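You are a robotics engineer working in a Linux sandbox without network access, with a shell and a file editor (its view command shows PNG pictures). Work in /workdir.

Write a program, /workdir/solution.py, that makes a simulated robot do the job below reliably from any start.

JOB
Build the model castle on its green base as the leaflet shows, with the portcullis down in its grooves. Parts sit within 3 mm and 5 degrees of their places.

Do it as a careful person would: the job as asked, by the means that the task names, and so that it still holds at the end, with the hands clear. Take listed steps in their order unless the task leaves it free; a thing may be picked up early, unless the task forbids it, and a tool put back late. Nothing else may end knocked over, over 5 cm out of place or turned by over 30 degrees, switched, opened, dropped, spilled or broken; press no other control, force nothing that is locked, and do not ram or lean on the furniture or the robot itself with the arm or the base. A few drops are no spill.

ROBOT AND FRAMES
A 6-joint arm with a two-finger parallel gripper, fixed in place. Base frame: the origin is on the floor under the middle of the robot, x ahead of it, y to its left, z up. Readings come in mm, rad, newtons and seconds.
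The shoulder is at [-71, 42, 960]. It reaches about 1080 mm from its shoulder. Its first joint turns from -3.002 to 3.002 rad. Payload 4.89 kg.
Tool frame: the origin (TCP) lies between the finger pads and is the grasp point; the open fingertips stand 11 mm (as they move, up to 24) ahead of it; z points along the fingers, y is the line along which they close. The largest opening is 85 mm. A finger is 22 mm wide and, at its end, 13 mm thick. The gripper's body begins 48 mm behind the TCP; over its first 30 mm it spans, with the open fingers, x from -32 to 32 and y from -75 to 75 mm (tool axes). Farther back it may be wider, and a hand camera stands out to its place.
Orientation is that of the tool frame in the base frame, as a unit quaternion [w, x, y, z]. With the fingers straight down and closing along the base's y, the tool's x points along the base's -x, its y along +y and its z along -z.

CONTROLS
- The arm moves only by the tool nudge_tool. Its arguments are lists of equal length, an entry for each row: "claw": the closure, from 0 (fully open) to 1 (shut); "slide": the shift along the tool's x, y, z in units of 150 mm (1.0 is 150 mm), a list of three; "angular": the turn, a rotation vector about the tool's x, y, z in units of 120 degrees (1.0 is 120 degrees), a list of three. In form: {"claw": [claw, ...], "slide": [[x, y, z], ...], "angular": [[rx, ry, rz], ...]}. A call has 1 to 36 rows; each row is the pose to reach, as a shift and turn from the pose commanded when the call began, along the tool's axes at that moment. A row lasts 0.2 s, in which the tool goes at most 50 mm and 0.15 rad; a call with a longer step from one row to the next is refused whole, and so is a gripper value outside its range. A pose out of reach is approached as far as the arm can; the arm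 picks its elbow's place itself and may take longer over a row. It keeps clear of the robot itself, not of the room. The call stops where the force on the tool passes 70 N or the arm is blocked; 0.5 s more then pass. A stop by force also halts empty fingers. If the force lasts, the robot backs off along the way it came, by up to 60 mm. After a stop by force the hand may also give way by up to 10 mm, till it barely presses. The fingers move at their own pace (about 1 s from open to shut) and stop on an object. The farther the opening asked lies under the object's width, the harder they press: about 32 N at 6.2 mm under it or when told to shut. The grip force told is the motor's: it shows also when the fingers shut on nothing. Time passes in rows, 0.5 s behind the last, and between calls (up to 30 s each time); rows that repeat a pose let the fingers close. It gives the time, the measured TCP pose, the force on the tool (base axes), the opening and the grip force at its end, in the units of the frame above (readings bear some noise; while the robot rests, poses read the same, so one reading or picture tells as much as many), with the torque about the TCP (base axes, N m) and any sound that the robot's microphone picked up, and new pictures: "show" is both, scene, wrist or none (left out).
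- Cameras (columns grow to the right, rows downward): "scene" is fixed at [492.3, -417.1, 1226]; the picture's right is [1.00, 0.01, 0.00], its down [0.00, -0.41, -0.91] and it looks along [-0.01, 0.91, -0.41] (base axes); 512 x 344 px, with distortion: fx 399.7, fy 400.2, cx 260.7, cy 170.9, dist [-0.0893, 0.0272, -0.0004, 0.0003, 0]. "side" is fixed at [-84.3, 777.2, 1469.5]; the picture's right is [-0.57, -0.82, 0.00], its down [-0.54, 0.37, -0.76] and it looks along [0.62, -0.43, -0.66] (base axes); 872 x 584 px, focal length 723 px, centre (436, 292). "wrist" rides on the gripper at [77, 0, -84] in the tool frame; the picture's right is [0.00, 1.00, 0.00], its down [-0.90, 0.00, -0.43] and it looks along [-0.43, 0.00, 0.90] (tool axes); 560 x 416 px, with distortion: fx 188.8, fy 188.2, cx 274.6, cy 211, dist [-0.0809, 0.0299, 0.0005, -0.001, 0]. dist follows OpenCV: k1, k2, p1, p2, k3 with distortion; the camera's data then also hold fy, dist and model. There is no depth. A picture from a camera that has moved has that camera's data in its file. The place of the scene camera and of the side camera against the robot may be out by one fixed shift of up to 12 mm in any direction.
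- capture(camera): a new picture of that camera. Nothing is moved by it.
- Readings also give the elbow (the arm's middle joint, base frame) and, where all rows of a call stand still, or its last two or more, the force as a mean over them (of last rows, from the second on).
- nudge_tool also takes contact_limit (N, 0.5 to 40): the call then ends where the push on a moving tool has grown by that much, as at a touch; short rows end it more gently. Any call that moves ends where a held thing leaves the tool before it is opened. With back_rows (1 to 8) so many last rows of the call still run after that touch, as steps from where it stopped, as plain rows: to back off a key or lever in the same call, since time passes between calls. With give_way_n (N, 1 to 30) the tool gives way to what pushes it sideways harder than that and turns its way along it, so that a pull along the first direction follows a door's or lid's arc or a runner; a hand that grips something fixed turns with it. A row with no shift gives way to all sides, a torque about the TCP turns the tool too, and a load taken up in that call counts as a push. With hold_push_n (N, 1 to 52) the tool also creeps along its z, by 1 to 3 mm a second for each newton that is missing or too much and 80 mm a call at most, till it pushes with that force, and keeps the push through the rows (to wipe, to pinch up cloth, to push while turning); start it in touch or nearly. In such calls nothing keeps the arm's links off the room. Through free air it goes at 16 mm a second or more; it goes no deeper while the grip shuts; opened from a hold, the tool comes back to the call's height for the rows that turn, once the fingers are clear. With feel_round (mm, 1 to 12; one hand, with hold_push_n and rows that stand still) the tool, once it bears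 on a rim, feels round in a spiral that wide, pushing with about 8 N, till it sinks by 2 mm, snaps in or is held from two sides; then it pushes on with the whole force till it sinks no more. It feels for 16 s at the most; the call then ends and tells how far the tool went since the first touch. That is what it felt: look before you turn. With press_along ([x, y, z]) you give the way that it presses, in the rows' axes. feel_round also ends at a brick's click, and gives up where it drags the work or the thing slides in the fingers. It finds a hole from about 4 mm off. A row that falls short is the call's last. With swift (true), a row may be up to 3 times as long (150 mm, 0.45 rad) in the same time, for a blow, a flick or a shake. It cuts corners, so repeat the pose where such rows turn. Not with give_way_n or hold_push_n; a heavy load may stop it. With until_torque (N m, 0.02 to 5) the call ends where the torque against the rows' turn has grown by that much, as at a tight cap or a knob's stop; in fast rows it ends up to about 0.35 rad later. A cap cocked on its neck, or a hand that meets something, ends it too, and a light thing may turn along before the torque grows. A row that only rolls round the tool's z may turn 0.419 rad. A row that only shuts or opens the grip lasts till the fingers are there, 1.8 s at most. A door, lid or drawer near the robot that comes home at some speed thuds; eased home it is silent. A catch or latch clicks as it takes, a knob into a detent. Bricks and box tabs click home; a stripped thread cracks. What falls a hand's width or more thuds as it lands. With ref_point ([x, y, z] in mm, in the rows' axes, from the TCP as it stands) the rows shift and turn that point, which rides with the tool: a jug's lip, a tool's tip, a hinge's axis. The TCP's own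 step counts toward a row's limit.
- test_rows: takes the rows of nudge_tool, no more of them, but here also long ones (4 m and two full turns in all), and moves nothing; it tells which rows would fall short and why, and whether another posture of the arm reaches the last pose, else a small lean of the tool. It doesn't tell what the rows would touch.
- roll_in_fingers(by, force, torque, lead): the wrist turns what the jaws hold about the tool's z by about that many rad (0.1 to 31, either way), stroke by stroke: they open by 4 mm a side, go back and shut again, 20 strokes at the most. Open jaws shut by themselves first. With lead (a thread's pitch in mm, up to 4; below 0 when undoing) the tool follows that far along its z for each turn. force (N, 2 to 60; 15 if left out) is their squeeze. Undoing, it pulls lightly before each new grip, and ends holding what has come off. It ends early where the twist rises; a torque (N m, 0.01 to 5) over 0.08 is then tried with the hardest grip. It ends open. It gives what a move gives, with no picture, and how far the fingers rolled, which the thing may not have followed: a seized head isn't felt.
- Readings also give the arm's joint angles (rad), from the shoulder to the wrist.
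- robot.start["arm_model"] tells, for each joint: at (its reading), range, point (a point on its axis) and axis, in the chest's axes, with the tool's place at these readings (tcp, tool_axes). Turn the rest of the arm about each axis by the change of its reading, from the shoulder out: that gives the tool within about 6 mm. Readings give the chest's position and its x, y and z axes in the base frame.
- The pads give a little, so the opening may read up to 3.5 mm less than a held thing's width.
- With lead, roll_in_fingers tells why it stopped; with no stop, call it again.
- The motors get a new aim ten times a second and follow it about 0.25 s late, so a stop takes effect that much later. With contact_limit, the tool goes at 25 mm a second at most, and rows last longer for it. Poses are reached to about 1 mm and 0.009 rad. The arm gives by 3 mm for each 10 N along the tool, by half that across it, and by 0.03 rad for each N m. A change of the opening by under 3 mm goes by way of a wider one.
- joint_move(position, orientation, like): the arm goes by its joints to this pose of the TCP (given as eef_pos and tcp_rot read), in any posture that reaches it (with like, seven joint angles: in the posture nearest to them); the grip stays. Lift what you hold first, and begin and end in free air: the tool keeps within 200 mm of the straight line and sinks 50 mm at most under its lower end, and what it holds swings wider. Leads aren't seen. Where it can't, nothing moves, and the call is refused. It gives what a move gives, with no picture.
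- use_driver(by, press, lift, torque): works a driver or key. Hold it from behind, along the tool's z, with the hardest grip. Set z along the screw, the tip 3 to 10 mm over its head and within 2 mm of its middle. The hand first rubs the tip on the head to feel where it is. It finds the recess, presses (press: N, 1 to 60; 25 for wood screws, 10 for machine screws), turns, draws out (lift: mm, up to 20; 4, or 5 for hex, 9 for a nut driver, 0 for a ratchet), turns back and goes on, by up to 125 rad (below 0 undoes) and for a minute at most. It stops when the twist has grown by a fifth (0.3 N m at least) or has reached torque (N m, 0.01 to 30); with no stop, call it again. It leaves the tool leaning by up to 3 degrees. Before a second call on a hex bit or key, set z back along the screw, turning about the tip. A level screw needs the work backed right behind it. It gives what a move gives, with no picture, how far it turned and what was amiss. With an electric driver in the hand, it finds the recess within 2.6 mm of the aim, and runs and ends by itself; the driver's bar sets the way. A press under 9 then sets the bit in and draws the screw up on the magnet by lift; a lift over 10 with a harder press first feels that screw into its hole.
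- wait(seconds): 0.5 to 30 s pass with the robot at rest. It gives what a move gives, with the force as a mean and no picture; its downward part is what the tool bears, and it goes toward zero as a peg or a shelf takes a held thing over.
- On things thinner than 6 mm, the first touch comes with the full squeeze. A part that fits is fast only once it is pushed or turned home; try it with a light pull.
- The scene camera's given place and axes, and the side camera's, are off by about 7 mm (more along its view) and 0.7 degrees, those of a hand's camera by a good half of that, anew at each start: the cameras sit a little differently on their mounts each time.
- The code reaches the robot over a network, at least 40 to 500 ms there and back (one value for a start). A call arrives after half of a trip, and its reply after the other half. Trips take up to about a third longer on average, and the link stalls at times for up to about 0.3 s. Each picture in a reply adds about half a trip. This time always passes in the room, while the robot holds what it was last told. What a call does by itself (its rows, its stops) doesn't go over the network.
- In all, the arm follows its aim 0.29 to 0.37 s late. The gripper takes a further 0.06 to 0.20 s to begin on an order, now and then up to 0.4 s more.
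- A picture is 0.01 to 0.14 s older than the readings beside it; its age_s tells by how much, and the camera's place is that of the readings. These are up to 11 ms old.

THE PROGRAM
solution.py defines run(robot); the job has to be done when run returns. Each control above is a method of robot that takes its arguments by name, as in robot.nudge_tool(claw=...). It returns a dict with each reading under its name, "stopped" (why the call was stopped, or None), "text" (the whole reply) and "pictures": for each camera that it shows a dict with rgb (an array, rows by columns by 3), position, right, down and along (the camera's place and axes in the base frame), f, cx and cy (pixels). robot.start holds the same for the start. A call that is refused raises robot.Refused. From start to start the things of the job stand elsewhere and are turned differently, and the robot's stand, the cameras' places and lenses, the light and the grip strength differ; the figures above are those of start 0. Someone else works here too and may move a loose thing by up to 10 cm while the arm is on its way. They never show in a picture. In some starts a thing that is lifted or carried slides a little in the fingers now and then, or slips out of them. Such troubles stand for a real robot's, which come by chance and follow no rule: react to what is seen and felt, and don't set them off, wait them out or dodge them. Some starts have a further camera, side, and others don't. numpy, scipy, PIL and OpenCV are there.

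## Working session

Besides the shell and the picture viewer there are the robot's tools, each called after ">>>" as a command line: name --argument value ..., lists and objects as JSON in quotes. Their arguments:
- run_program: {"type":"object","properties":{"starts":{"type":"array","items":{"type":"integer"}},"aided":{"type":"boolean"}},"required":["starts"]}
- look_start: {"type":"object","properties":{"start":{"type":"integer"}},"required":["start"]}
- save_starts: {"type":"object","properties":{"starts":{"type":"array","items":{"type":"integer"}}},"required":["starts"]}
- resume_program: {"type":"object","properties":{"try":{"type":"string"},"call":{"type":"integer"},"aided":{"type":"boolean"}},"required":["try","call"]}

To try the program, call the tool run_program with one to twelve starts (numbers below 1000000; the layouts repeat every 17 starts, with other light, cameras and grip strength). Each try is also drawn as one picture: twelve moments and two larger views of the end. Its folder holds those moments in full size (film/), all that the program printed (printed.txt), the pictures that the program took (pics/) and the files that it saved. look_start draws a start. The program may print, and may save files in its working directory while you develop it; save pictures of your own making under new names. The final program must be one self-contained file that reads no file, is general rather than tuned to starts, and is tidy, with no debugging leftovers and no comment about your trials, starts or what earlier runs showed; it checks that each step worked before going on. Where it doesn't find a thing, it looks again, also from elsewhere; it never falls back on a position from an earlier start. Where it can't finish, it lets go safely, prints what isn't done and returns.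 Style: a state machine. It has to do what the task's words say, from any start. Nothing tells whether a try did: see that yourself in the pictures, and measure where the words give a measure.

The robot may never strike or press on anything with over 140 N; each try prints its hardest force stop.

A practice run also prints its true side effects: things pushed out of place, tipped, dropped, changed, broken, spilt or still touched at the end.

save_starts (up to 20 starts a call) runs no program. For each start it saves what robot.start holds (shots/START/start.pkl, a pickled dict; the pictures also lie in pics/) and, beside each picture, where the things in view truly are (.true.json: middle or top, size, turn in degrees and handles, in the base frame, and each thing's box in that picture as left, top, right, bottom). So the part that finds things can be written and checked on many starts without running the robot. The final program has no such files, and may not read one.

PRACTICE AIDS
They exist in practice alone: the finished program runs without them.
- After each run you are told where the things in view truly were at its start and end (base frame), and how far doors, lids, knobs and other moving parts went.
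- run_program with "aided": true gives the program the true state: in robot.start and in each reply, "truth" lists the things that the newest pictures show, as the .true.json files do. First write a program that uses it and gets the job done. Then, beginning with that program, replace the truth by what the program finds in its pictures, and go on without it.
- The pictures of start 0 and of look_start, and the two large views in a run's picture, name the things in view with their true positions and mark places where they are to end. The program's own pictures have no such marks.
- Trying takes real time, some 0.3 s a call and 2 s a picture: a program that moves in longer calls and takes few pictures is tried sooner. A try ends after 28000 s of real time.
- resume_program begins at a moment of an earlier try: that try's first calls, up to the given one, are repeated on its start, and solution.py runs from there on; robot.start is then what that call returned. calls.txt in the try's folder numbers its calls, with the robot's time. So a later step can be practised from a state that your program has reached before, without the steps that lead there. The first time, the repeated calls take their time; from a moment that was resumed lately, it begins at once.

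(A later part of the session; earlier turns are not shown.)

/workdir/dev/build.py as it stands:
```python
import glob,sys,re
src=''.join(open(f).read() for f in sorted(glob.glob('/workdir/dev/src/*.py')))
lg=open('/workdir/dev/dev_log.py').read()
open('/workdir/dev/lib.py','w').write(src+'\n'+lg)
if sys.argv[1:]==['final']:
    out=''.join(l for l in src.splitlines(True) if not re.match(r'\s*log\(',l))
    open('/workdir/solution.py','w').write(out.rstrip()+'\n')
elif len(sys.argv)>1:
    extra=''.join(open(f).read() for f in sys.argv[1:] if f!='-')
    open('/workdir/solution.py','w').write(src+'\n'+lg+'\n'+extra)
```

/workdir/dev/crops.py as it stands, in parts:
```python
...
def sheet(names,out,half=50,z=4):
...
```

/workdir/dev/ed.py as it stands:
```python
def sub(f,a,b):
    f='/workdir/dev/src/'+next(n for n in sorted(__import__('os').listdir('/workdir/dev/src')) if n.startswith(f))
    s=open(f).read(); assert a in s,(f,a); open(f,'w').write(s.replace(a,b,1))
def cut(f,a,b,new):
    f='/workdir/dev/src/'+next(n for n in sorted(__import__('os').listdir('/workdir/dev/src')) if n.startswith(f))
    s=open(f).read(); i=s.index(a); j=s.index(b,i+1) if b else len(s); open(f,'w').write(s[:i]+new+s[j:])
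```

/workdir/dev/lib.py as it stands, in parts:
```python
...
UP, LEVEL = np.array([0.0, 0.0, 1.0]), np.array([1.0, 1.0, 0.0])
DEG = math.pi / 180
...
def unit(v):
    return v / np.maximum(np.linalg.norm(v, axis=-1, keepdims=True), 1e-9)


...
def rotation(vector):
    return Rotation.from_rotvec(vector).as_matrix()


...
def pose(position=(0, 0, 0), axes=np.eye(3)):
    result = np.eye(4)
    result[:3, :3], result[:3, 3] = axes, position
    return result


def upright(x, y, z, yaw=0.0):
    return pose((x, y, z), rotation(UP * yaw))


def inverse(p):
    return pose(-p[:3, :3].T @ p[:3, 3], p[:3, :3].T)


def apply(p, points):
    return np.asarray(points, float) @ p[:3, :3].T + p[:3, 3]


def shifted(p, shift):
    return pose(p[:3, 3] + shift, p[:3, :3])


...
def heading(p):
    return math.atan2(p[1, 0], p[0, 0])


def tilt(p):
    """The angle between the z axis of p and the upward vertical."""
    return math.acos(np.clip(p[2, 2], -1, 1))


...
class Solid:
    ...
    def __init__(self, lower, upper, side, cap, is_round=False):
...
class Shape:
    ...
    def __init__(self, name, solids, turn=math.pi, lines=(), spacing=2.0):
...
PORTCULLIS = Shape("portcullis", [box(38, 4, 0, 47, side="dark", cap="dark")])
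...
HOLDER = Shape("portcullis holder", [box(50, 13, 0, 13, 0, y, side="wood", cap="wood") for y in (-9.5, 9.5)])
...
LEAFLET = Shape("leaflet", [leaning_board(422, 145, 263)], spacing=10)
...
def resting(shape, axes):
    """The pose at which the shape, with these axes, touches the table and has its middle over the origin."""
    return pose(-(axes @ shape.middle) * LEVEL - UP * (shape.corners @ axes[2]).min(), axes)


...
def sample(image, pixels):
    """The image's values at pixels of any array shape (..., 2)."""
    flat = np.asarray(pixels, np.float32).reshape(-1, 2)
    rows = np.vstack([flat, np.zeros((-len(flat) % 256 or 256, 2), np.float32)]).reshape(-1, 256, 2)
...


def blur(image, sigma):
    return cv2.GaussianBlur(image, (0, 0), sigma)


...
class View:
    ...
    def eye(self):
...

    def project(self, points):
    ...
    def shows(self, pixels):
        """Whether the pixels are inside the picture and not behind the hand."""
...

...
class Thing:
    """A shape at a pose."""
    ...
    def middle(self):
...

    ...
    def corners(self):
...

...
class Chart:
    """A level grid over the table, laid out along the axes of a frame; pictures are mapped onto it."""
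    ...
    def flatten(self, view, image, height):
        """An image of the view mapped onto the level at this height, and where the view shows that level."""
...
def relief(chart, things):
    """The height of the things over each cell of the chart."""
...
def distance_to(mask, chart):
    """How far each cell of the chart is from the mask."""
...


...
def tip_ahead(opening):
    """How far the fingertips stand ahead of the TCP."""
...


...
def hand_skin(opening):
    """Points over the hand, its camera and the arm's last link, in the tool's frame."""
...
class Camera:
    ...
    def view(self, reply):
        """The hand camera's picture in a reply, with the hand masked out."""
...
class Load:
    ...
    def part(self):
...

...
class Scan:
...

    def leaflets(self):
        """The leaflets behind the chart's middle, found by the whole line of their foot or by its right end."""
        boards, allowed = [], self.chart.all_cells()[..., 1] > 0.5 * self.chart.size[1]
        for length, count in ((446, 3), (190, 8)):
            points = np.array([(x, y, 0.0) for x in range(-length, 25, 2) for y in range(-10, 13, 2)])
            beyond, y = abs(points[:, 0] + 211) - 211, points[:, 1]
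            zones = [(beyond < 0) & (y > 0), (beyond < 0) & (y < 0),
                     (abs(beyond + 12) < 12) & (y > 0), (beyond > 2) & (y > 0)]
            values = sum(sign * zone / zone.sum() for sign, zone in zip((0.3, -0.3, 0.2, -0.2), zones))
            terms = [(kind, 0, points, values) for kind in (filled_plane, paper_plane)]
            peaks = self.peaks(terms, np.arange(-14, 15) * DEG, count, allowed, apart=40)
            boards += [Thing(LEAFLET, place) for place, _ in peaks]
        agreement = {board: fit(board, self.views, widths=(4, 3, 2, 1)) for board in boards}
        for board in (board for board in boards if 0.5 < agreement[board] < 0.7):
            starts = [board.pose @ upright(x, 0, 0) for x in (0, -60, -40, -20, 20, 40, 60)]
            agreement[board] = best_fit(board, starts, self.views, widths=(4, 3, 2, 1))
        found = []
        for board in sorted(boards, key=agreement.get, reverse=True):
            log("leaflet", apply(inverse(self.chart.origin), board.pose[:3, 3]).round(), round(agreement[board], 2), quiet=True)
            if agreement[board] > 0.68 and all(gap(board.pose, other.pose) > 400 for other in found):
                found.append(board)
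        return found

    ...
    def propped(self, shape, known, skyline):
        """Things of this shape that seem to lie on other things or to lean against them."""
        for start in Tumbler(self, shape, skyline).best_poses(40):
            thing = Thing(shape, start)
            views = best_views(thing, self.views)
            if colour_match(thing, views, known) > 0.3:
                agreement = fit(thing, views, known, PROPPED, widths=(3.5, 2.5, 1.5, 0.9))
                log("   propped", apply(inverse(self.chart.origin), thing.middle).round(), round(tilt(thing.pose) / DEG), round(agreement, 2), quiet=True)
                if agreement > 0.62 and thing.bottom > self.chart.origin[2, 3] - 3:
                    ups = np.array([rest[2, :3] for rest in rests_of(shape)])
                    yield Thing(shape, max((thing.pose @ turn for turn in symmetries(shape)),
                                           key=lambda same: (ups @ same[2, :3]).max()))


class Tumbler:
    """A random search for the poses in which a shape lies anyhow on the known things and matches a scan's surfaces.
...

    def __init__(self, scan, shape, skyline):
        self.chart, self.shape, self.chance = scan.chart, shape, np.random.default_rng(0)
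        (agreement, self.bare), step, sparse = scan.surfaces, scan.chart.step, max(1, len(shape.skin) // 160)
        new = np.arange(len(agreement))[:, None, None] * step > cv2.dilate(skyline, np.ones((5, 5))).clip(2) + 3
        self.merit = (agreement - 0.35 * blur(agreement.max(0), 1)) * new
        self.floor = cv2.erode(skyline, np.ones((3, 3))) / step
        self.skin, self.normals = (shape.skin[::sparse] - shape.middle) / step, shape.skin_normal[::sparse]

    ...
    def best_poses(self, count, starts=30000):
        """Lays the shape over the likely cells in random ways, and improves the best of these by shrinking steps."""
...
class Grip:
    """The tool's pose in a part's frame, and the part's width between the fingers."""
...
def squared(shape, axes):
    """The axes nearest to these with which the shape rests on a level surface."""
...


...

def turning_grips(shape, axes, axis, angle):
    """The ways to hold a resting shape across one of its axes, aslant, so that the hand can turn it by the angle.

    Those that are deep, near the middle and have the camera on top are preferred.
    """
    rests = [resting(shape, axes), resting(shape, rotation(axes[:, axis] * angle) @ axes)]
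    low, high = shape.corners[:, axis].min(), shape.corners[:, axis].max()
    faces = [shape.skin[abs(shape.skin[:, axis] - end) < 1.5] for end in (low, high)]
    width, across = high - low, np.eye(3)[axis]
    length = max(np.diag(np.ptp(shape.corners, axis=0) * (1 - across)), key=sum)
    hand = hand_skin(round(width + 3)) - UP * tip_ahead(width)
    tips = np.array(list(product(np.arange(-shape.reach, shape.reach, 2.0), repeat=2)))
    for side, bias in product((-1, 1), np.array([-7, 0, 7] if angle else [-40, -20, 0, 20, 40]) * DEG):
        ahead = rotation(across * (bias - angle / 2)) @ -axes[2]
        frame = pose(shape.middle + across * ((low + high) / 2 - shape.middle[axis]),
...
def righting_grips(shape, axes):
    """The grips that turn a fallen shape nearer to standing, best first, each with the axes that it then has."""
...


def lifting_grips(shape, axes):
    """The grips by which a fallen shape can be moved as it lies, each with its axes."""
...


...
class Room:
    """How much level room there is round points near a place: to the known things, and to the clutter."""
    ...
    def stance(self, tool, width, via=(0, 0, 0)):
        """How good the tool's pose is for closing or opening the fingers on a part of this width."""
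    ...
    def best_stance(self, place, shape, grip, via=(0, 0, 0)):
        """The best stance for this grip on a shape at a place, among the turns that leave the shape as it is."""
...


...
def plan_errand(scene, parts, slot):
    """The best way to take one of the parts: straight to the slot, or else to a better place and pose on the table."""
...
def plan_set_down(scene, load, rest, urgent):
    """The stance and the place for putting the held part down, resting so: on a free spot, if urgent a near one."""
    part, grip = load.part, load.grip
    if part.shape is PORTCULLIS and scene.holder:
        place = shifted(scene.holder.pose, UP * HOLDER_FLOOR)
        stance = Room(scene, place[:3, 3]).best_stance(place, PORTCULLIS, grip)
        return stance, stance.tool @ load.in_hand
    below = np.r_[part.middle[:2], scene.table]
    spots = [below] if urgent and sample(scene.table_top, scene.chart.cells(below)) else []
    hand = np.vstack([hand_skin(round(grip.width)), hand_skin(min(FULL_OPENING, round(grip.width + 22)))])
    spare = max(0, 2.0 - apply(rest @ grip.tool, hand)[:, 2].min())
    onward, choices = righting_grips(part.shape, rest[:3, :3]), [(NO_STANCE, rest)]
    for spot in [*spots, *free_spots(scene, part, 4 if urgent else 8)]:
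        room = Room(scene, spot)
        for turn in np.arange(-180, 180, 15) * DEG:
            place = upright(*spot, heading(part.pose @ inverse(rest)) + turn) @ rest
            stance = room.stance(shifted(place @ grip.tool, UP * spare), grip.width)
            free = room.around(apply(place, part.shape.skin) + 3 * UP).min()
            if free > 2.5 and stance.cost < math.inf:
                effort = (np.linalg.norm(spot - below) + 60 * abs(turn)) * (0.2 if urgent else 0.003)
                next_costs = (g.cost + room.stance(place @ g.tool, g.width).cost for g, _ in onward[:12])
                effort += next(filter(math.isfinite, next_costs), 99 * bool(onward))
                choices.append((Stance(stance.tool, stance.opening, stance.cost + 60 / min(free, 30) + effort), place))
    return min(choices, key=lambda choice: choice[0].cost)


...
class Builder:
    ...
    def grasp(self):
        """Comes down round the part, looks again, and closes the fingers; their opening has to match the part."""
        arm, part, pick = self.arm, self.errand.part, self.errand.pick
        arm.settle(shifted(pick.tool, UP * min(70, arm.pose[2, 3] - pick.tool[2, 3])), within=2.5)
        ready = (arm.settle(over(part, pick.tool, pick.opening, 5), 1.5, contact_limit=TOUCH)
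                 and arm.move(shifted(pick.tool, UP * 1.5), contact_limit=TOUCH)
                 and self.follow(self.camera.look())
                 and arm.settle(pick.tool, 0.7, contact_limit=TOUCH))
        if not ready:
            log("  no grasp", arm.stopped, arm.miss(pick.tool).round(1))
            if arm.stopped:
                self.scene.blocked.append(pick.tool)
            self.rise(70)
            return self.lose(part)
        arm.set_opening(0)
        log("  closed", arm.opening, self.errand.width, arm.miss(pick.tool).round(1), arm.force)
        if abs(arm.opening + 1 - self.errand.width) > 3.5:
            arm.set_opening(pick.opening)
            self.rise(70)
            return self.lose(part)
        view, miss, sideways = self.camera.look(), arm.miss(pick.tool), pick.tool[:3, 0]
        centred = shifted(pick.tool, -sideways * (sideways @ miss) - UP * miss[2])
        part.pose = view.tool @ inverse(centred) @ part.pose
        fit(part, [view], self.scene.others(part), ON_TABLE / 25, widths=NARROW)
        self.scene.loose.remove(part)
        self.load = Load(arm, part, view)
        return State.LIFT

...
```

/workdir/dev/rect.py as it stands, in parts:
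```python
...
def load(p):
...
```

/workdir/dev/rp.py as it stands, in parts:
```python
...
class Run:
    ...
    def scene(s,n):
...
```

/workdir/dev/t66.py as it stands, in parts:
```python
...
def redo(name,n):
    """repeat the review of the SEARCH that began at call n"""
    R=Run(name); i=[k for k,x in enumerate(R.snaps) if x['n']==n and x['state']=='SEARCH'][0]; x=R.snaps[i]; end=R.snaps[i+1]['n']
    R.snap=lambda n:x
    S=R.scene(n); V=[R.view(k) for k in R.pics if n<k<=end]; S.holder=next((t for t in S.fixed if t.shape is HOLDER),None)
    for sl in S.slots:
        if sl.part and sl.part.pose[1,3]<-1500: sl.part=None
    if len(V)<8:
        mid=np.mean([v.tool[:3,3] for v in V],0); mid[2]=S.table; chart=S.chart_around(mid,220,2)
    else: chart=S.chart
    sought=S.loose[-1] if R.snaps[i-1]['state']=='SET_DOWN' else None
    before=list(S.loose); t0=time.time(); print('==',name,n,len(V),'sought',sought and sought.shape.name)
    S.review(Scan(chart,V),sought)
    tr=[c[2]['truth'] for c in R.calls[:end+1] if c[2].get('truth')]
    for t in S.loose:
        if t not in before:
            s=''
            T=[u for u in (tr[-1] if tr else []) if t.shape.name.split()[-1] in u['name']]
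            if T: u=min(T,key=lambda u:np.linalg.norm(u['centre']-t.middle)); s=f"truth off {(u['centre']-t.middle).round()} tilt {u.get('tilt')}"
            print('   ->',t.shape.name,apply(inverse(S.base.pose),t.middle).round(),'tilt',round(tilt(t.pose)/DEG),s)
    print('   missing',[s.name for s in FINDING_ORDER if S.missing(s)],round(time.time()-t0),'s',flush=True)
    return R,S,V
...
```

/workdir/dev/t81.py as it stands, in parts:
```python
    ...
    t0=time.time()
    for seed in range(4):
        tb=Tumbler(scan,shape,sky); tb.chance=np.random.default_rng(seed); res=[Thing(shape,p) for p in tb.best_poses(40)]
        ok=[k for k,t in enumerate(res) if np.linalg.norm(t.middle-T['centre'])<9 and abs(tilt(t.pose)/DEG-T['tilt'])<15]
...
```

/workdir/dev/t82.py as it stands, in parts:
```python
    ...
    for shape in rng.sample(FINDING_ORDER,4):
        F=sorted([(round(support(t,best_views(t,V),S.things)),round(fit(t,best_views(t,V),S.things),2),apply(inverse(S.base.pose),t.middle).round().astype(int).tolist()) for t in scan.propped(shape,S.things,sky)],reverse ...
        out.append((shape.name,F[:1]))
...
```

View /workdir/v/a.png

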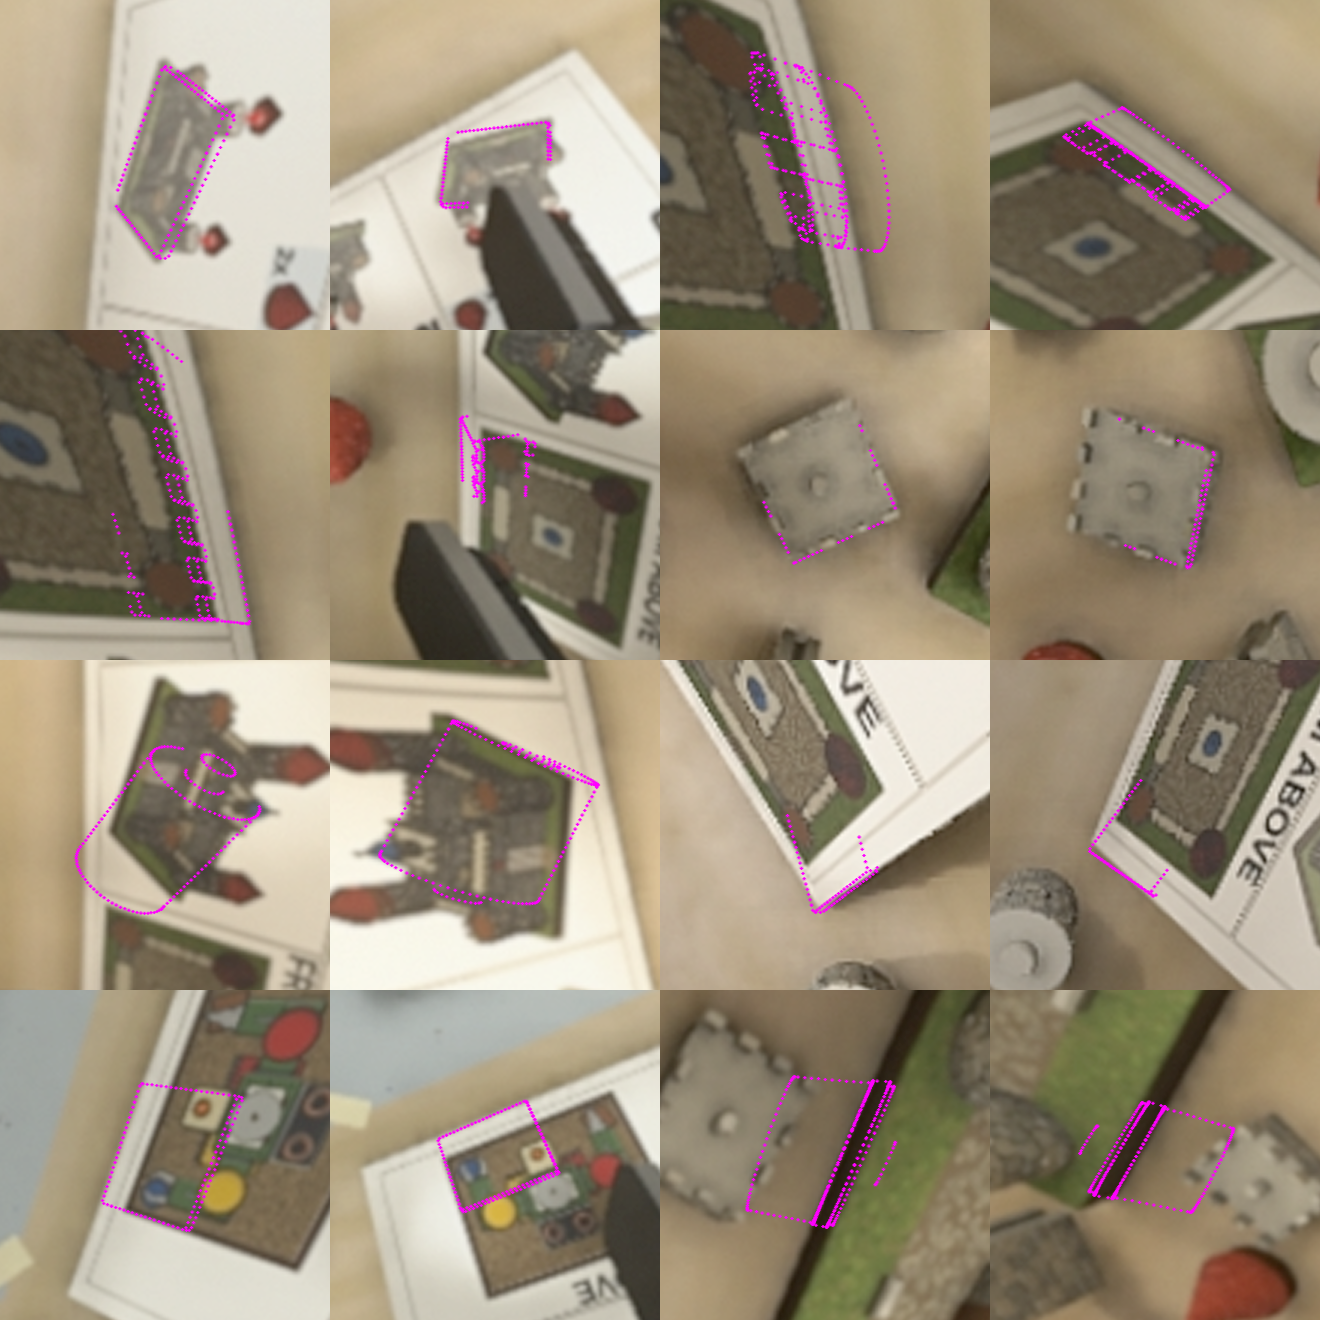

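```bash
cd /workdir/dev; python3 - <<'E'
from ed import *
sub('55','''        for start in Tumbler(self, shape, skyline).best_poses(40):
''','''        print_on = distance_to(relief(self.chart, [one for one in known if one.shape is LEAFLET]) > 0, self.chart) < 15
        for start in Tumbler(self, shape, skyline, barred=print_on).best_poses(40):
'''.replace('print_on','leaflets'))
sub('55','def __init__(self, scan, shape, skyline):','def __init__(self, scan, shape, skyline, barred):')
sub('55','''        (agreement, self.bare), step, sparse =''','''        (agreement, bare), step, sparse =''')
sub('55','''        self.merit = (agreement - 0.35 * blur(agreement.max(0), 1)) * new
''','''        self.merit, self.bare = (agreement - 0.35 * blur(agreement.max(0), 1)) * new, bare + 3 * barred
''')
E
python3 build.py; sed -i 's/tb=Tumbler(scan,shape,sky)/tb=Tumbler(scan,shape,sky,sky<0)/; s/range(4)/range(1)/' t81.py; sed -i 's/,key=lambda/,key=lambda/' t82.py; (python3 t82.py > /tmp/t82.txt 2>&1 &) ; python3 t81.py; python3 t66.py 025:219:114 2>&1 | grep -v "^   propped"; sleep 200;  cat /tmp/t82.txt
```

```text
025_start217 272 10   3/ 1 0.9 10 [(453, 1.2, 11), (302, 12.8, 11), (302, 12.8, 11), (302, 12.7, 11)]
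025_start218 476 117  20/16 1.0 11 [(446, 1.2, 115), (446, 1.2, 115), (446, 1.2, 115), (446, 1.2, 115), (446, 1.2, 115), (354, 5.2, 121)]
025_start223 381 48   1/ 6 0.9 8 [(376, 0.7, 49), (376, 0.7, 49), (376, 0.7, 49), (376, 0.7, 49), (376, 0.7, 49), (140, 6.3, 115)]
025_start216 443 49   0/ 6 1.0 7 [(228, 1.0, 54), (227, 1.0, 54), (227, 1.0, 54), (227, 0.9, 54), (225, 1.0, 54), (224, 1.0, 55)]
025_start217 481 59   0/ 3 1.1 5 [(233, 1.1, 59), (232, 1.1, 59)]
023_start211 173 81   6/ 9 1.4 34 [(794, 1.2, 76), (791, 1.1, 78), (791, 1.1, 78), (791, 1.1, 78), (791, 1.1, 78), (791, 1.1, 78)]
== 025_start219 114 5 sought None
  confirm tall drum [(3, -84, 60, 46, 311), (7, -85, 63, 46, 258), (21, -78, 60, 48, 166), (23, -78, 59, 49, 159), (24, -78, 59, 49, 157), (24, -78, 59, 49, 156), (90, 144, 254, 20, 24), (90, 144, 254, 20, 24), (90, 139, 254, 20, 17)]
   -> tall drum [-84.  60.  46.] tilt 3 truth off [-0.  2.  0.] tilt 0
   missing [] 37 s
20
024_start119 129 3 [('battlement', [(50, 0.73, [1, -6, 60])]), ('long wall', []), ('cone roof', [(54, 0.65, [14, -17, 54])]), ('keep roof', [(324, 0.74, [88, 144, 10])])]
024_start123 457 11 [('keep', []), ('tall drum', []), ('long wall', []), ('short drum', [])]
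024_start115 271 8 [('portcullis', [(117, 0.77, [110, 162, 11])]), ('cone roof', []), ('gate pier', [(72, 0.73, [46, -33, 51])]), ('long wall', [(215, 0.61, [1, 78, 36])])]
024_start120 75 0 [('gate pier', [(237, 0.67, [142, 94, 14])]), ('lintel', [(265, 0.74, [-27, 194, 12])]), ('cone roof', [(48, 0.85, [-165, -63, 26])]), ('battlement', [])]
024_start119 75 1 [('gate pier', [(103, 0.64, [-116, 241, 42])]), ('tall drum', [(59, 0.71, [20, -30, 53])]), ('battlement', [(75, 0.65, [28, -2, 62])]), ('cone roof', [(46, 0.81, [-230, -59, 31])])]
024_start120 54 0 [('lintel', [(235, 0.69, [-26, 193, 15])]), ('tall drum', []), ('keep roof', [(305, 0.74, [81, 159, 10])]), ('long wall', [(172, 0.63, [-103, 255, 28])])]
024_start121 273 9 [('lintel', []), ('tall drum', []), ('portcullis', [(109, 0.84, [174, 66, 12])]), ('gate pier', [])]
024_start123 192 5 [('gate pier', [(23, 0.68, [16, -20, 60])]), ('tall drum', []), ('keep roof', [(42, 0.63, [-88, 137, 167])]), ('keep', [])]
024_start123 169 5 [('cone roof', []), ('battlement', [(-24, 0.6, [-67, 16, 27])]), ('lintel', [(6, 0.58, [105, 91, 28])]), ('short drum', [(34, 0.72, [37, 115, 35])])]
024_start120 338 9 [('turret', []), ('gate pier', []), ('keep', []), ('short drum', [])]
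```

```bash
cd /workdir/dev; pkill -f t82.py; sed -i 's/for t in scan.propped(shape,S.things,sky)\]/for t in scan.propped(shape,S.things,sky) if not any(overlap(t,o) for o in S.things)]/' t82.py; (python3 t82.py > /tmp/t82.txt 2>&1 &) ; cd ../runs; for s in 216:391 220:372 222:545 219:684 221:468; do echo "== $s"; n=${s#*:}; awk -v n=$n '/^\[/{c=substr($1,2)+0} c>=n-8 && c<=n+110' 025_start${s%:*}/out.txt | cut -c1-170 | head -48; done
```

```text
== 216:391
[386] 983s LIFT portcullis
  in hand 0.91 [-0.1  0.2 -0. ] [-0.2 -0.1 -0.1] 20.5 like 1.00 0.00
[387] 985s CARRY portcullis
  STRESS drop portcullis from [-155.  -43.   56.]
  dropped portcullis [ 31. -25.  53.]
[391] 993s SEARCH portcullis
  confirm portcullis [(90, -154, -83, 2, 377), (90, -154, -83, 2, 377), (90, -154, -83, 2, 377), (90, -150, -88, 2, 48), (90, -150, -88, 2, 48), (98, -2, -221, 35, 36), (
  search [] 
  STRESS lying portcullis [0. 1. 0.] [-154.  -83.    2.]
[397] 1013s PLAN portcullis
  errand [-157. -107.    2.] cost inf open 0 lean 180 
[397] 1013s SEARCH portcullis
  confirm portcullis [(90, -154, -83, 2, 379), (90, -154, -83, 2, 379), (90, -154, -83, 2, 379), (141, -357, -140, 28, 54), (50, -360, -140, 27, 52), (39, -340, -140, 28,
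  search [] 
  STRESS lying portcullis [0. 1. 0.] [-154.  -83.    2.]
[404] 1064s PLAN portcullis
  errand [-151.  -60.    2.] cost inf open 0 lean 180 
  NOTE clearing None
[404] 1064s GIVE_UP portcullis
  STRESS FAIL portcullis I cannot get hold of the portcullis
[404] 1064s PLAN portcullis
  errand [ 15. 159.   0.] cost 9.3 open 46 lean 0 
[404] 1064s APPROACH lintel
  follow 0.72 0.4 0.1 col 0.91 bare 0.0
[405] 1093s GRASP lintel
  follow 0.76 0.1 0.0 col 0.69 bare 0.0
  closed 23.6 24 [-0.2  0.5 -0.5] [-0.5  0.5 -1. ]
[413] 1105s LIFT lintel
  in hand 0.79 [-0.5 -0.  -0. ] [ 0.  -1.2 -0.1] 23.6 like 0.97 0.18
[414] 1107s CARRY lintel
  in hand 0.79 [-0.2  0.  -0. ] [-0.  -0.9 -0.1] 23.8 like 0.75 0.23
  castle 0.78 [-0.4  0.1] -0.0
[417] 1124s SEAT lintel
  in hand 0.80 [-0.3 -0.  -0. ] [ 0.1 -1.  -0.1] 23.5 like 0.75 0.19
  castle 0.79 [-0.1  0.2] 0.0
  over [-0.1 -0.2  8.8] None
  press [1.  0.  0.2] [0.4 0.4 1.3] stop
[423] 1133s RELEASE lintel
  castle 0.78 [ 0.1 -0.3] 0.0
  
  placed lintel 0.67 [-0.5 -0.3  1.1] 0.8
[427] 1139s PLAN lintel
  errand [-179.   90.    0.] cost 7.7 open 67 lean 0 
[427] 1139s APPROACH battlement
  follow 0.69 0.2 0.1 col 0.8 bare 0.0
[428] 1146s GRASP battlement
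  follow 0.71 0.4 0.1 col 0.51 bare 0.01
  closed 44.7 45 [-0.5 -0.4 -0.6] [0.1 0.3 0.2]
== 220:372
[367] 1158s LIFT portcullis
  in hand 0.89 [-0.5 -0.3 -0. ] [ 0.1 -0.2 -0.2] 30.6 like 1.00 0.00
[368] 1160s CARRY portcullis
  STRESS drop portcullis from [-96. -34. 100.]
  dropped portcullis [  83. -112.   96.]
[372] 1174s SEARCH portcullis
  confirm portcullis [(90, -143, -39, 2, 301), (90, -143, -39, 2, 301), (90, -143, -39, 2, 301), (90, -138, -43, 2, 163), (90, -138, -43, 2, 163), (90, 0, 71, 20, 84), (9
  search [] 
  STRESS lying portcullis [0. 1. 0.] [-143.  -39.    2.]
[378] 1194s PLAN portcullis
  errand [-142.  -62.    2.] cost inf open 0 lean 180 
[378] 1194s SEARCH portcullis
  confirm portcullis [(0, -352, -137, 24, 88), (0, -352, -137, 24, 88), (90, -348, -137, 19, 86), (90, -348, -137, 19, 86), (90, -348, -137, 19, 86), (90, -333, -143, 2, 
  search [] 
[385] 1248s PLAN portcullis
  errand [-352. -137.    0.] cost 23.4 open 26 lean 0 
[385] 1248s APPROACH portcullis
  follow 0.54 8.6 1.2 col 0.82 bare 0.0
[386] 1282s SEARCH portcullis
  confirm portcullis [(90, -144, -41, 2, 198), (90, -144, -41, 2, 198), (90, -139, -45, 2, 142), (90, -139, -45, 2, 142), (71, -147, -50, 15, 74), (71, -147, -50, 15, 74)
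  search [] 
  STRESS lying portcullis [0. 1. 0.] [-144.  -41.    2.]
[392] 1304s PLAN portcullis
  errand [-142.  -64.    2.] cost inf open 0 lean 180 
  NOTE clearing None
[392] 1304s GIVE_UP portcullis
  STRESS FAIL portcullis I cannot get hold of the portcullis
[392] 1304s PLAN portcullis
  errand [-55. 151.   0.] cost 9.3 open 46 lean 0 
[392] 1304s APPROACH lintel
  follow 0.73 0.9 0.1 col 0.91 bare 0.0
[394] 1343s GRASP lintel
  follow 0.76 0.3 0.1 col 0.86 bare 0.01
  closed 24.1 24 [ 0.3  0.3 -0.4] [-0.3  0.7  0.7]
[402] 1358s LIFT lintel
  in hand 0.83 [-0.2  0.   0. ] [-0.1 -0.6 -0. ] 33.9 like 0.96 0.20
[403] 1361s CARRY lintel
  in hand 0.81 [-0.1  0.1 -0. ] [-0.2 -0.5  0.1] 33.6 like 0.78 0.17
  castle 0.81 [0.  0.8] 0.1
[405] 1376s SEAT lintel
  in hand 0.82 [-0.1 -0.  -0. ] [ 0.1 -0.5  0. ] 33.9 like 0.78 0.17
  castle 0.81 [-0. -0.] -0.0
  over [-0.1  0.2  9.5] None
  press [0.6 0.3 0. ] [ 0.9  0.2 -0.5] stop
[410] 1385s RELEASE lintel
  castle 0.79 [ 0.2 -0.1] 0.0
  
  placed lintel 0.7 [ 0.2 -0.1  1.2] 0.2
== 222:545
[540] 1590s LIFT portcullis
  in hand 0.89 [-0.1 -0.1 -0. ] [-0.1  0.  -0.1] 34.4 like 1.00 0.00
[541] 1592s CARRY portcullis
  STRESS drop portcullis from [-115.  -12.   84.]
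  dropped portcullis [ 35. -52.  81.]
[545] 1601s SEARCH portcullis
  confirm portcullis [(91, -159, 7, 14, 277), (89, -159, 7, 14, 277), (72, -163, 11, 8, 140), (108, -163, 11, 8, 140), (90, 9, 54, 37, 73), (90, 9, 54, 37, 73), (90, 9, 5
  search [] 
  STRESS lying portcullis [ 0.  1. -0.] [-159.    7.   14.]
[551] 1617s PLAN portcullis
  errand [-182.   11.   15.] cost inf open 0 lean 180 
[551] 1617s SEARCH portcullis
  confirm portcullis [(91, -159, 7, 15, 313), (89, -159, 7, 15, 313), (73, -154, 9, 9, 150), (107, -154, 9, 9, 150), (0, -35, -52, 42, 82), (0, -35, -52, 42, 82), (0, -35
  search [] 
  STRESS lying portcullis [ 0.  1. -0.] [-159.    7.   15.]
[558] 1666s PLAN portcullis
  errand [-182.   11.   15.] cost inf open 0 lean 180 
  NOTE clearing cone roof
[558] 1666s APPROACH portcullis
  follow 0.92 0.4 0.0 col 0.92 bare 0.0
[559] 1701s GRASP portcullis
  follow 0.91 0.2 0.1 col 0.8 bare 0.0
  closed 43.4 44 [ 0.   0.1 -0.8] [ 0.5 -0.4  2.9]
[566] 1712s LIFT portcullis
  in hand 0.89 [-0.2  0.  -0. ] [ 0.1 -0.3 -0. ] 36.9 like 0.86 0.22
[567] 1714s SET_DOWN portcullis
  set down at [-216.   80.   26.] 5.2
  in hand 0.89 [-0.3 -0.  -0. ] [ 0.  -0.9 -0. ] 37.1 like 0.59 0.17
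  set down True [ 1.2  0.4 -0.2]
[573] 1732s SEARCH portcullis
  confirm cone roof [(0, -216, 79, 22, 257), (0, -216, 79, 22, 257), (0, -216, 79, 22, 257), (0, -216, 79, 22, 257), (0, -216, 79, 22, 257), (0, -216, 79, 22, 257), (0, -
  search [] 
  STRESS lying portcullis [ 0.  1. -0.] [-160.    7.   15.]
[580] 1750s PLAN portcullis
  errand [-183.   11.   15.] cost inf open 0 lean 180 
  NOTE clearing cone roof
[580] 1750s APPROACH portcullis
  follow 0.92 0.4 0.0 col 0.92 bare 0.0
[581] 1770s GRASP portcullis
  follow 0.91 0.3 0.2 col 0.78 bare 0.0
  closed 43.6 44 [-0.4 -0.4  0. ] [-0.6  0.5 -0.2]
[589] 1783s LIFT portcullis
  in hand 0.89 [-0.2  0.  -0. ] [ 0.  -0.7  0. ] 37.1 like 0.92 0.17
[590] 1785s SET_DOWN portcullis
  set down at [-216.   81.   25.] 4.7
  set down True [ 0.6 -0.9 -0.3]
[594] 1794s SEARCH portcullis
  confirm cone roof [(0, -217, 80, 22, 257), (0, -217, 80, 22, 257), (0, -217, 80, 22, 257), (0, -217, 80, 22, 257), (0, -217, 80, 22, 257), (0, -217, 80, 22, 256), (0, -
== 219:684
[679] 2086s LIFT portcullis
  in hand 0.88 [-0.   0.3 -0. ] [-0.1  0.   0.2] 30.5 like 1.00 0.00
[680] 2089s CARRY portcullis
  STRESS drop portcullis from [-136.   -8.   61.]
  dropped portcullis [ 21. -60.  59.]
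[684] 2098s SEARCH portcullis
  confirm portcullis [(90, 28, -187, 19, 86), (90, 28, -187, 19, 86), (90, 28, -187, 19, 86), (0, 21, -188, 23, 46), (0, 21, -188, 23, 46), (90, 93, -17, 37, 42), (90, 93
  search [] TRUTH tall tower drum [191.  -8.   2.] tilt 90
  STRESS lying portcullis [-1.  0.  0.] [  28. -187.   19.]
[690] 2118s PLAN portcullis
  errand [  32. -210.   19.] cost 37.8 open 26 lean 38 NOTE detour
[690] 2118s APPROACH portcullis
  follow 0.65 3.1 1.5 col 0.77 bare 0.19
[691] 2152s GRASP portcullis
  follow 0.64 4.1 7.2 col 0.77 bare 0.04
  closed 0.0 4.0 [-0.2 -0.2  0.1] [-0.4  0.6 -0.2]
[701] 2167s LIFT portcullis
  in hand 0.50 [-0.1  0.2  0. ] [-0.  -0.   0.1] 28.0 like 1.00 0.00
[702] 2170s SET_DOWN portcullis
  set down at [-199.    5.   41.] 7.4
  in hand 0.45 [ 0.2 -0.9  0. ] [ 0.1 -0.1 -0.5] 28.0 like 1.00 0.00
  set down True [-0.7  0.7  4.3]
[708] 2195s SEARCH portcullis
  confirm portcullis [(98, -194, 204, 21, 161), (82, -194, 204, 21, 161), (90, -174, 4, 5, 97), (90, -174, 4, 5, 97), (90, -6, -172, 19, 50), (90, -6, -172, 19, 50), (90,
  search [] TRUTH tall tower drum [191.  -8.   2.] tilt 90
  STRESS lying portcullis [-0.5  0.9 -0.1] [-194.  204.   21.]
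[715] 2214s PLAN portcullis
  errand [-179.  221.   24.] cost inf open 0 lean 180 
  NOTE clearing cone roof
[715] 2214s APPROACH portcullis
  follow 0.93 0.3 0.0 col 0.92 bare 0.0
[716] 2249s GRASP portcullis
  follow 0.91 0.3 0.3 col 0.84 bare 0.0
  closed 43.1 44 [-0.6  0.2 -0.7] [-0.4 -0.1  2.8]
[725] 2263s LIFT portcullis
  in hand 0.90 [-0.2 -0.  -0.1] [ 0.1 -0.6 -0. ] 33.3 like 0.85 0.10
[726] 2265s SET_DOWN portcullis
  set down at [-228.  102.   25.] 4.8
  in hand 0.91 [-0.1 -0.  -0.1] [ 0.1 -0.5 -0. ] 33.4 like 0.75 0.16
  set down True [-0.9  0.6 -0.2]
[731] 2279s SEARCH portcullis
  search [] TRUTH tall tower drum [191.  -8.   2.] tilt 90; red cone roof [-402.   30.   -1.] tilt 0
  STRESS lying portcullis [-0.5  0.9 -0.1] [-195.  203.   21.]
[738] 2298s PLAN portcullis
  errand [-181.  222.   24.] cost inf open 0 lean 180 
  NOTE clearing None
[738] 2298s GIVE_UP portcullis
  STRESS FAIL portcullis I cannot get hold of the portcullis
== 221:468
[463] 1211s LIFT portcullis
  in hand 0.85 [ 0.2 -0.1  0. ] [ 0.   0.1 -0. ] 40.8 like 1.00 0.00
[464] 1213s CARRY portcullis
  STRESS drop portcullis from [-75. -39. 100.]
  dropped portcullis [ 51. -83.  97.]
[468] 1225s SEARCH portcullis
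  confirm portcullis [(90, -2, 71, 20, 80), (90, -2, 71, 20, 80), (90, -2, 67, 37, 37), (90, -2, 67, 37, 37), (90, -2, 67, 37, 37), (0, -304, -134, 24, 35), (0, -304, -13
  search [('portcullis', 1)] 
[474] 1241s SEARCH portcullis
  confirm portcullis [(0, 390, -57, 24, 130), (0, 390, -57, 24, 130), (0, 390, -57, 24, 130), (90, 395, -58, 19, 96), (90, 395, -58, 19, 96), (33, 367, -128, 43, 18), (14
  search [] 
[497] 1327s PLAN portcullis
  errand [390. -57.   0.] cost 19.4 open 26 lean 0 
[497] 1327s APPROACH portcullis
  follow 0.62 9.2 11.8 col 0.73 bare 0.0
[499] 1364s SEARCH portcullis
  confirm portcullis [(90, 309, 160, 19, 29), (90, 309, 160, 19, 29), (0, 308, 161, 24, 26), (0, 308, 161, 24, 26), (90, 310, 190, 19, 19), (90, 312, 172, 2, -73), (90, 3
  search [('portcullis', 1)] 
[505] 1381s SEARCH portcullis
  confirm portcullis [(0, 328, -80, 24, 143), (0, 328, -80, 24, 143), (0, 328, -80, 24, 143), (90, 327, -70, 2, 121), (90, 327, -70, 2, 121), (90, 98, 20, 20, 109), (90, 
  search [] 
[527] 1465s PLAN portcullis
  errand [328. -80.   0.] cost 22.9 open 26 lean 0 
[527] 1465s APPROACH portcullis
  follow 0.54 1.4 1.8 col 0.82 bare 0.0
[529] 1502s GRASP portcullis
  follow 0.48 2.0 2.9 col 0.52 bare 0.0
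  no grasp None [-2.2 -1.8 -2.3]
[535] 1511s SEARCH portcullis
  confirm portcullis [(102, 127, 39, 36, 110), (78, 127, 39, 36, 110), (35, 127, 40, 36, 106), (145, 127, 40, 36, 106), (161, 298, 145, 35, 68), (19, 298, 145, 35, 68), (
  search [] 
  STRESS lying portcullis [-0.9  0.4 -0.2] [127.  39.  36.]
[541] 1527s PLAN portcullis
  errand [129.  16.  41.] cost 49.4 open 26 lean 56 NOTE detour
[541] 1527s APPROACH portcullis
  follow 0.0 0.0 0.0 col 0.0 bare 0.0
[542] 1561s SEARCH portcullis
  confirm portcullis []
  search [('portcullis', 1)] 
[548] 1579s SEARCH portcullis
  confirm portcullis [(81, -366, 320, 61, 198), (99, -366, 320, 61, 198), (41, -361, 314, 59, 139), (41, -361, 314, 59, 139), (0, 367, -80, 24, 59), (0, 367, -80, 24, 59)
  search [] 
  STRESS lying portcullis [-0.8  0.6  0.2] [-366.  320.   61.]
[571] 1664s PLAN portcullis
  errand [-343.  323.   57.] cost inf open 0 lean 180 
  NOTE clearing None
[571] 1664s GIVE_UP portcullis
  STRESS FAIL portcullis I cannot get hold of the portcullis
```

```bash
cd /workdir/dev; cat /tmp/t82.txt | cut -c1-230; grep -h "closed .* 4 \|closed .* 4.0 " ../runs/02[345]_start*/out.txt | awk '{print $2}' | sort -n | tr '\n' ' '; cat > t84.py <<'E'
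from t74 import *
ims=[]
for name,n in [('025_start216',391),('025_start220',372),('025_start222',545)]:
    R=Run(name); i=[k for k,x in enumerate(R.snaps) if x['n']==n and x['state']=='SEARCH'][0]; x=R.snaps[i+1]; end=x['n']
    t=[Thing(PORTCULLIS,p) for a,p in x['loose'] if a=='portcullis'][0]
    V=[R.view(k) for k in R.pics if n<k<=end]
    ch=Chart(upright(*t.middle[:2],t.top,heading(t.pose)),(-30,-33),(30,33),0.15)
    maps=[ch.flatten(v,np.float32(v.rgb[...,::-1]),0) for v in V]
    im=sum(i*s[...,None] for i,s in maps)/(sum(s for _,s in maps)[...,None]+1e-3)
    ims.append(np.uint8(255*np.clip(im/255,0,1)**.6))
for name in ('024_start112','024_start116','024_start118'):
    R=Run(name); x=[x for x in R.snaps if x['state']=='LIFT' and x['slot']==10][0]; v=R.view(x['n']+1); p=v.tool@x['held']
    W=[R.view(k) for k in R.pics if k<40]; S=R.scene(40); t=[t for t in S.loose if t.shape is PORTCULLIS][0]
    v=max([v for v in W if v.shows(v.project(t.corners)).all()],key=lambda v:abs(unit(v.eye-t.middle)@t.pose[:3,1])/np.linalg.norm(v.eye-t.middle))
    X,Z=np.meshgrid(np.linspace(-30,30,401),np.linspace(56.5,-9.5,441)); s=np.sign((v.eye-t.middle)@t.pose[:3,1])
    im=sample(np.float32(v.rgb[...,::-1]),v.project(apply(t.pose,np.dstack([X,0*X+2*s,Z]))))
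    ims.append(np.uint8(255*np.clip(im/255,0,1)**.6))
print([i.shape for i in ims]); sheet([cv2.resize(i,(401,441)) for i in ims],3)
E
python3 t84.py
```

```text
20
024_start119 129 3 [('battlement', [(27, 0.57, [9, -31, 41])]), ('long wall', []), ('cone roof', [(21, 0.61, [2, -31, 38])]), ('keep roof', [(48, 0.64, [14, -35, 43])])]
0.0 4.2 4.3 4.3 4.3 4.3 4.3 4.3 4.3 4.4 4.4 4.4 4.4 4.4 4.4 4.5 4.5 4.5 4.5 4.5 4.6 4.6 4.6 4.7 4.7 [(441, 401, 3), (441, 401, 3), (441, 401, 3), (441, 401, 3), (441, 401, 3), (441, 401, 3)]
```

View /workdir/v/a.png

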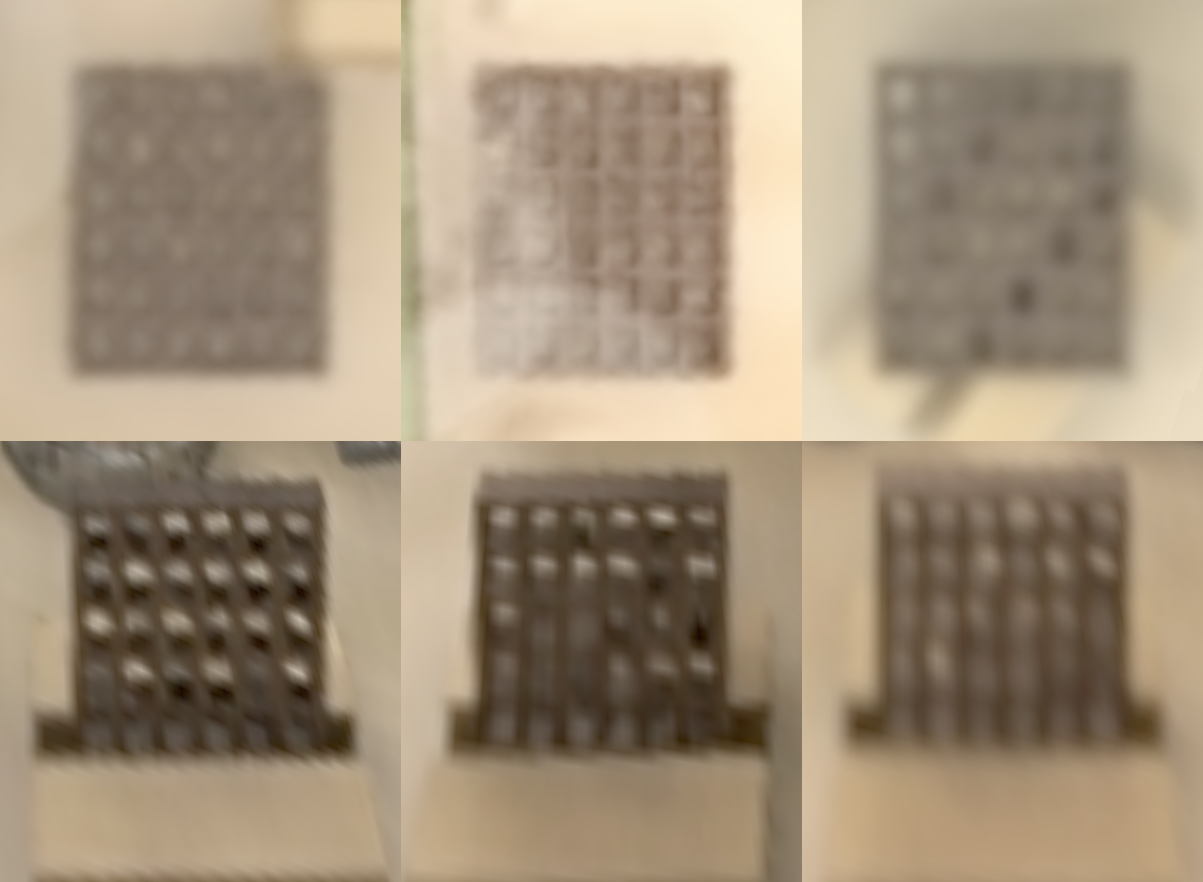

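```bash
cd /workdir/dev; cat > e61.py <<'E'
from ed import *
sub('65','''def turning_grips(shape, axes, axis, angle):
''','''def plate_grips(shape, axes, axis, angle):
    """Like turning_grips, for a plate that lies flat: the pads' ends or corners take it just over the table."""
    across, down, width = np.eye(3)[axis], -axes[2], np.ptp(shape.corners[:, axis])
    for side, bias in product((-1, 1), np.array([-7, 0, 7] if angle else [0]) * DEG):
        ahead = rotation(across * (bias - angle / 2)) @ down
        contact = shape.middle + down * ((shape.corners @ down).max() - 0.4) - 17 * (ahead - down * (ahead @ down))
        frame = pose(contact, np.c_[np.cross(side * across, ahead), side * across, ahead])
        corner = 11 * np.sign(round(frame[:3, 0] @ down, 2))
        yield Grip(frame @ pose((-corner, 0, -tip_ahead(width))), width, 8 * abs(bias) + 3 * (corner > 0))


def turning_grips(shape, axes, axis, angle):
''')
sub('65','''    rests = [resting(shape, axes), resting(shape, rotation(axes[:, axis] * angle) @ axes)]
''','''    if np.ptp(shape.corners @ axes[2]) < 6:
        yield from plate_grips(shape, axes, axis, angle)
        return
    rests = [resting(shape, axes), resting(shape, rotation(axes[:, axis] * angle) @ axes)]
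''')
sub('65','''        return stance, stance.tool @ load.in_hand
''','''        if stance.cost < math.inf:
            return stance, stance.tool @ load.in_hand
''')
sub('70','''        if abs(arm.opening + 1 - self.errand.width) > 3.5:
''','''        if abs(arm.opening + 1 - self.errand.width) > min(3.5, 0.6 * self.errand.width):
''')
E
python3 e61.py; python3 build.py; cat > t85.py <<'E'
from rp import *
for name,n in [('025_start216',397),('025_start220',378),('025_start222',551)]:
    R=Run(name); x=[x for x in R.snaps if x['n']==n and x['state']=='PLAN'][0]; R.snap=lambda n:x; S=R.scene(n); S.holder=next(t for t in S.fixed if t.shape is HOLDER)
    for sl in S.slots:
        if sl.part and sl.part.pose[1,3]<-1500: sl.part=None
    P=[t for t in S.loose if t.shape is PORTCULLIS]; B=inverse(S.base.pose)
    print(name,apply(B,P[0].middle).round(),(B@P[0].pose)[:3,:3].round(1).tolist(),'holder',apply(B,S.holder.middle).round(),round(heading(B@S.holder.pose)/DEG))
    ax=squared(PORTCULLIS,P[0].pose[:3,:3]); room=Room(S,P[0].middle,without=P[0])
    for g,new in righting_grips(PORTCULLIS,ax)+lifting_grips(PORTCULLIS,ax):
        t=P[0].pose@g.tool; print('  ',g.width,round(new[2,2]),'lean',round(180-tilt(t)/DEG),'low',(apply(t,hand_skin(round(g.width)))[:,2].min()-S.table).round(1),round(room.stance(t,g.width).cost,1),Room(S,S.holder.middle,without=P[0]).best_stance(shifted(S.holder.pose,UP*3),PORTCULLIS,g).cost)
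    e=plan_errand(S,P,S.slots[10]); print(' ->',e.cost,e.width,e.rest is not None and e.rest[2,2])
E
python3 t85.py; cat /tmp/t82.txt | cut -c1-230
```

```text
025_start216 [-154.  -83.    2.] [[-1.0, -0.0, 0.1], [0.1, -0.0, 1.0], [0.0, 1.0, 0.0]] holder [-185.  -40.    6.] 174
   38.0 1 lean 45 low 0.4 inf 2.6701343564901046
   38.0 1 lean 38 low 0.4 inf 2.669576312371746
   38.0 1 lean 52 low 0.4 inf 2.6705293139816453
   38.0 1 lean 45 low 0.4 inf 2.667636267907327
   38.0 1 lean 38 low 0.4 inf 2.6673673073388993
   38.0 1 lean 52 low -12.9 inf 2.6679405962374245
   38.0 0 lean 0 low 0.4 inf inf
   38.0 0 lean 0 low 0.4 15.2 inf
   47.0 0 lean 0 low 0.4 15.4 inf
   47.0 0 lean 0 low 0.4 15.5 inf
 -> 65.08576760341656 38.0 2.2204455562122478e-16
025_start220 [-143.  -39.    2.] [[-1.0, 0.0, -0.0], [-0.0, -0.0, 1.0], [0.0, 1.0, 0.0]] holder [-218.  -10.    6.] 7
   38.0 1 lean 45 low 0.4 inf 2.6679381066020267
   38.0 1 lean 38 low 0.4 inf 5.156607002469838
   38.0 1 lean 52 low 0.4 inf 2.6681032129206192
   38.0 1 lean 45 low 0.4 inf inf
   38.0 1 lean 38 low 0.4 inf inf
   38.0 1 lean 52 low -12.9 inf 2.6671860558834193
   38.0 0 lean 0 low 0.4 inf inf
   38.0 0 lean 0 low 0.4 inf inf
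   47.0 0 lean 0 low 0.4 7.2 inf
   47.0 0 lean 0 low 0.4 7.2 inf
 -> 56.76455061310864 47.0 2.2204455562122478e-16
025_start222 [-159.    7.   14.] [[0.2, 0.0, 1.0], [1.0, -0.0, -0.2], [0.0, 1.0, -0.0]] holder [-173.   11.    6.] 27
   38.0 1 lean 46 low 11.9 inf inf
   38.0 1 lean 39 low 12.0 inf inf
   38.0 1 lean 53 low 11.9 inf 3.614482948303864
   38.0 1 lean 46 low 11.9 inf 2.6701909990558685
   38.0 1 lean 39 low 12.0 inf 2.669225464727625
   38.0 1 lean 53 low -2.6 inf 2.6712737039481422
   38.0 0 lean 1 low 12.0 15.4 inf
   38.0 0 lean 1 low 12.0 15.5 inf
   47.0 0 lean 1 low 12.1 inf inf
   47.0 0 lean 1 low 12.1 inf inf
 -> 65.61735178031059 38.0 -2.7820733856185867e-19
20
024_start119 129 3 [('battlement', [(27, 0.57, [9, -31, 41])]), ('long wall', []), ('cone roof', [(21, 0.61, [2, -31, 38])]), ('keep roof', [(48, 0.64, [14, -35, 43])])]
024_start123 457 11 [('keep', []), ('tall drum', []), ('long wall', []), ('short drum', [])]
024_start115 271 8 [('portcullis', [(31, 0.7, [31, -46, 42])]), ('cone roof', []), ('gate pier', [(72, 0.73, [46, -33, 51])]), ('long wall', [])]
024_start120 75 0 [('gate pier', [(22, 0.66, [-133, -66, 39])]), ('lintel', []), ('cone roof', []), ('battlement', [])]
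```

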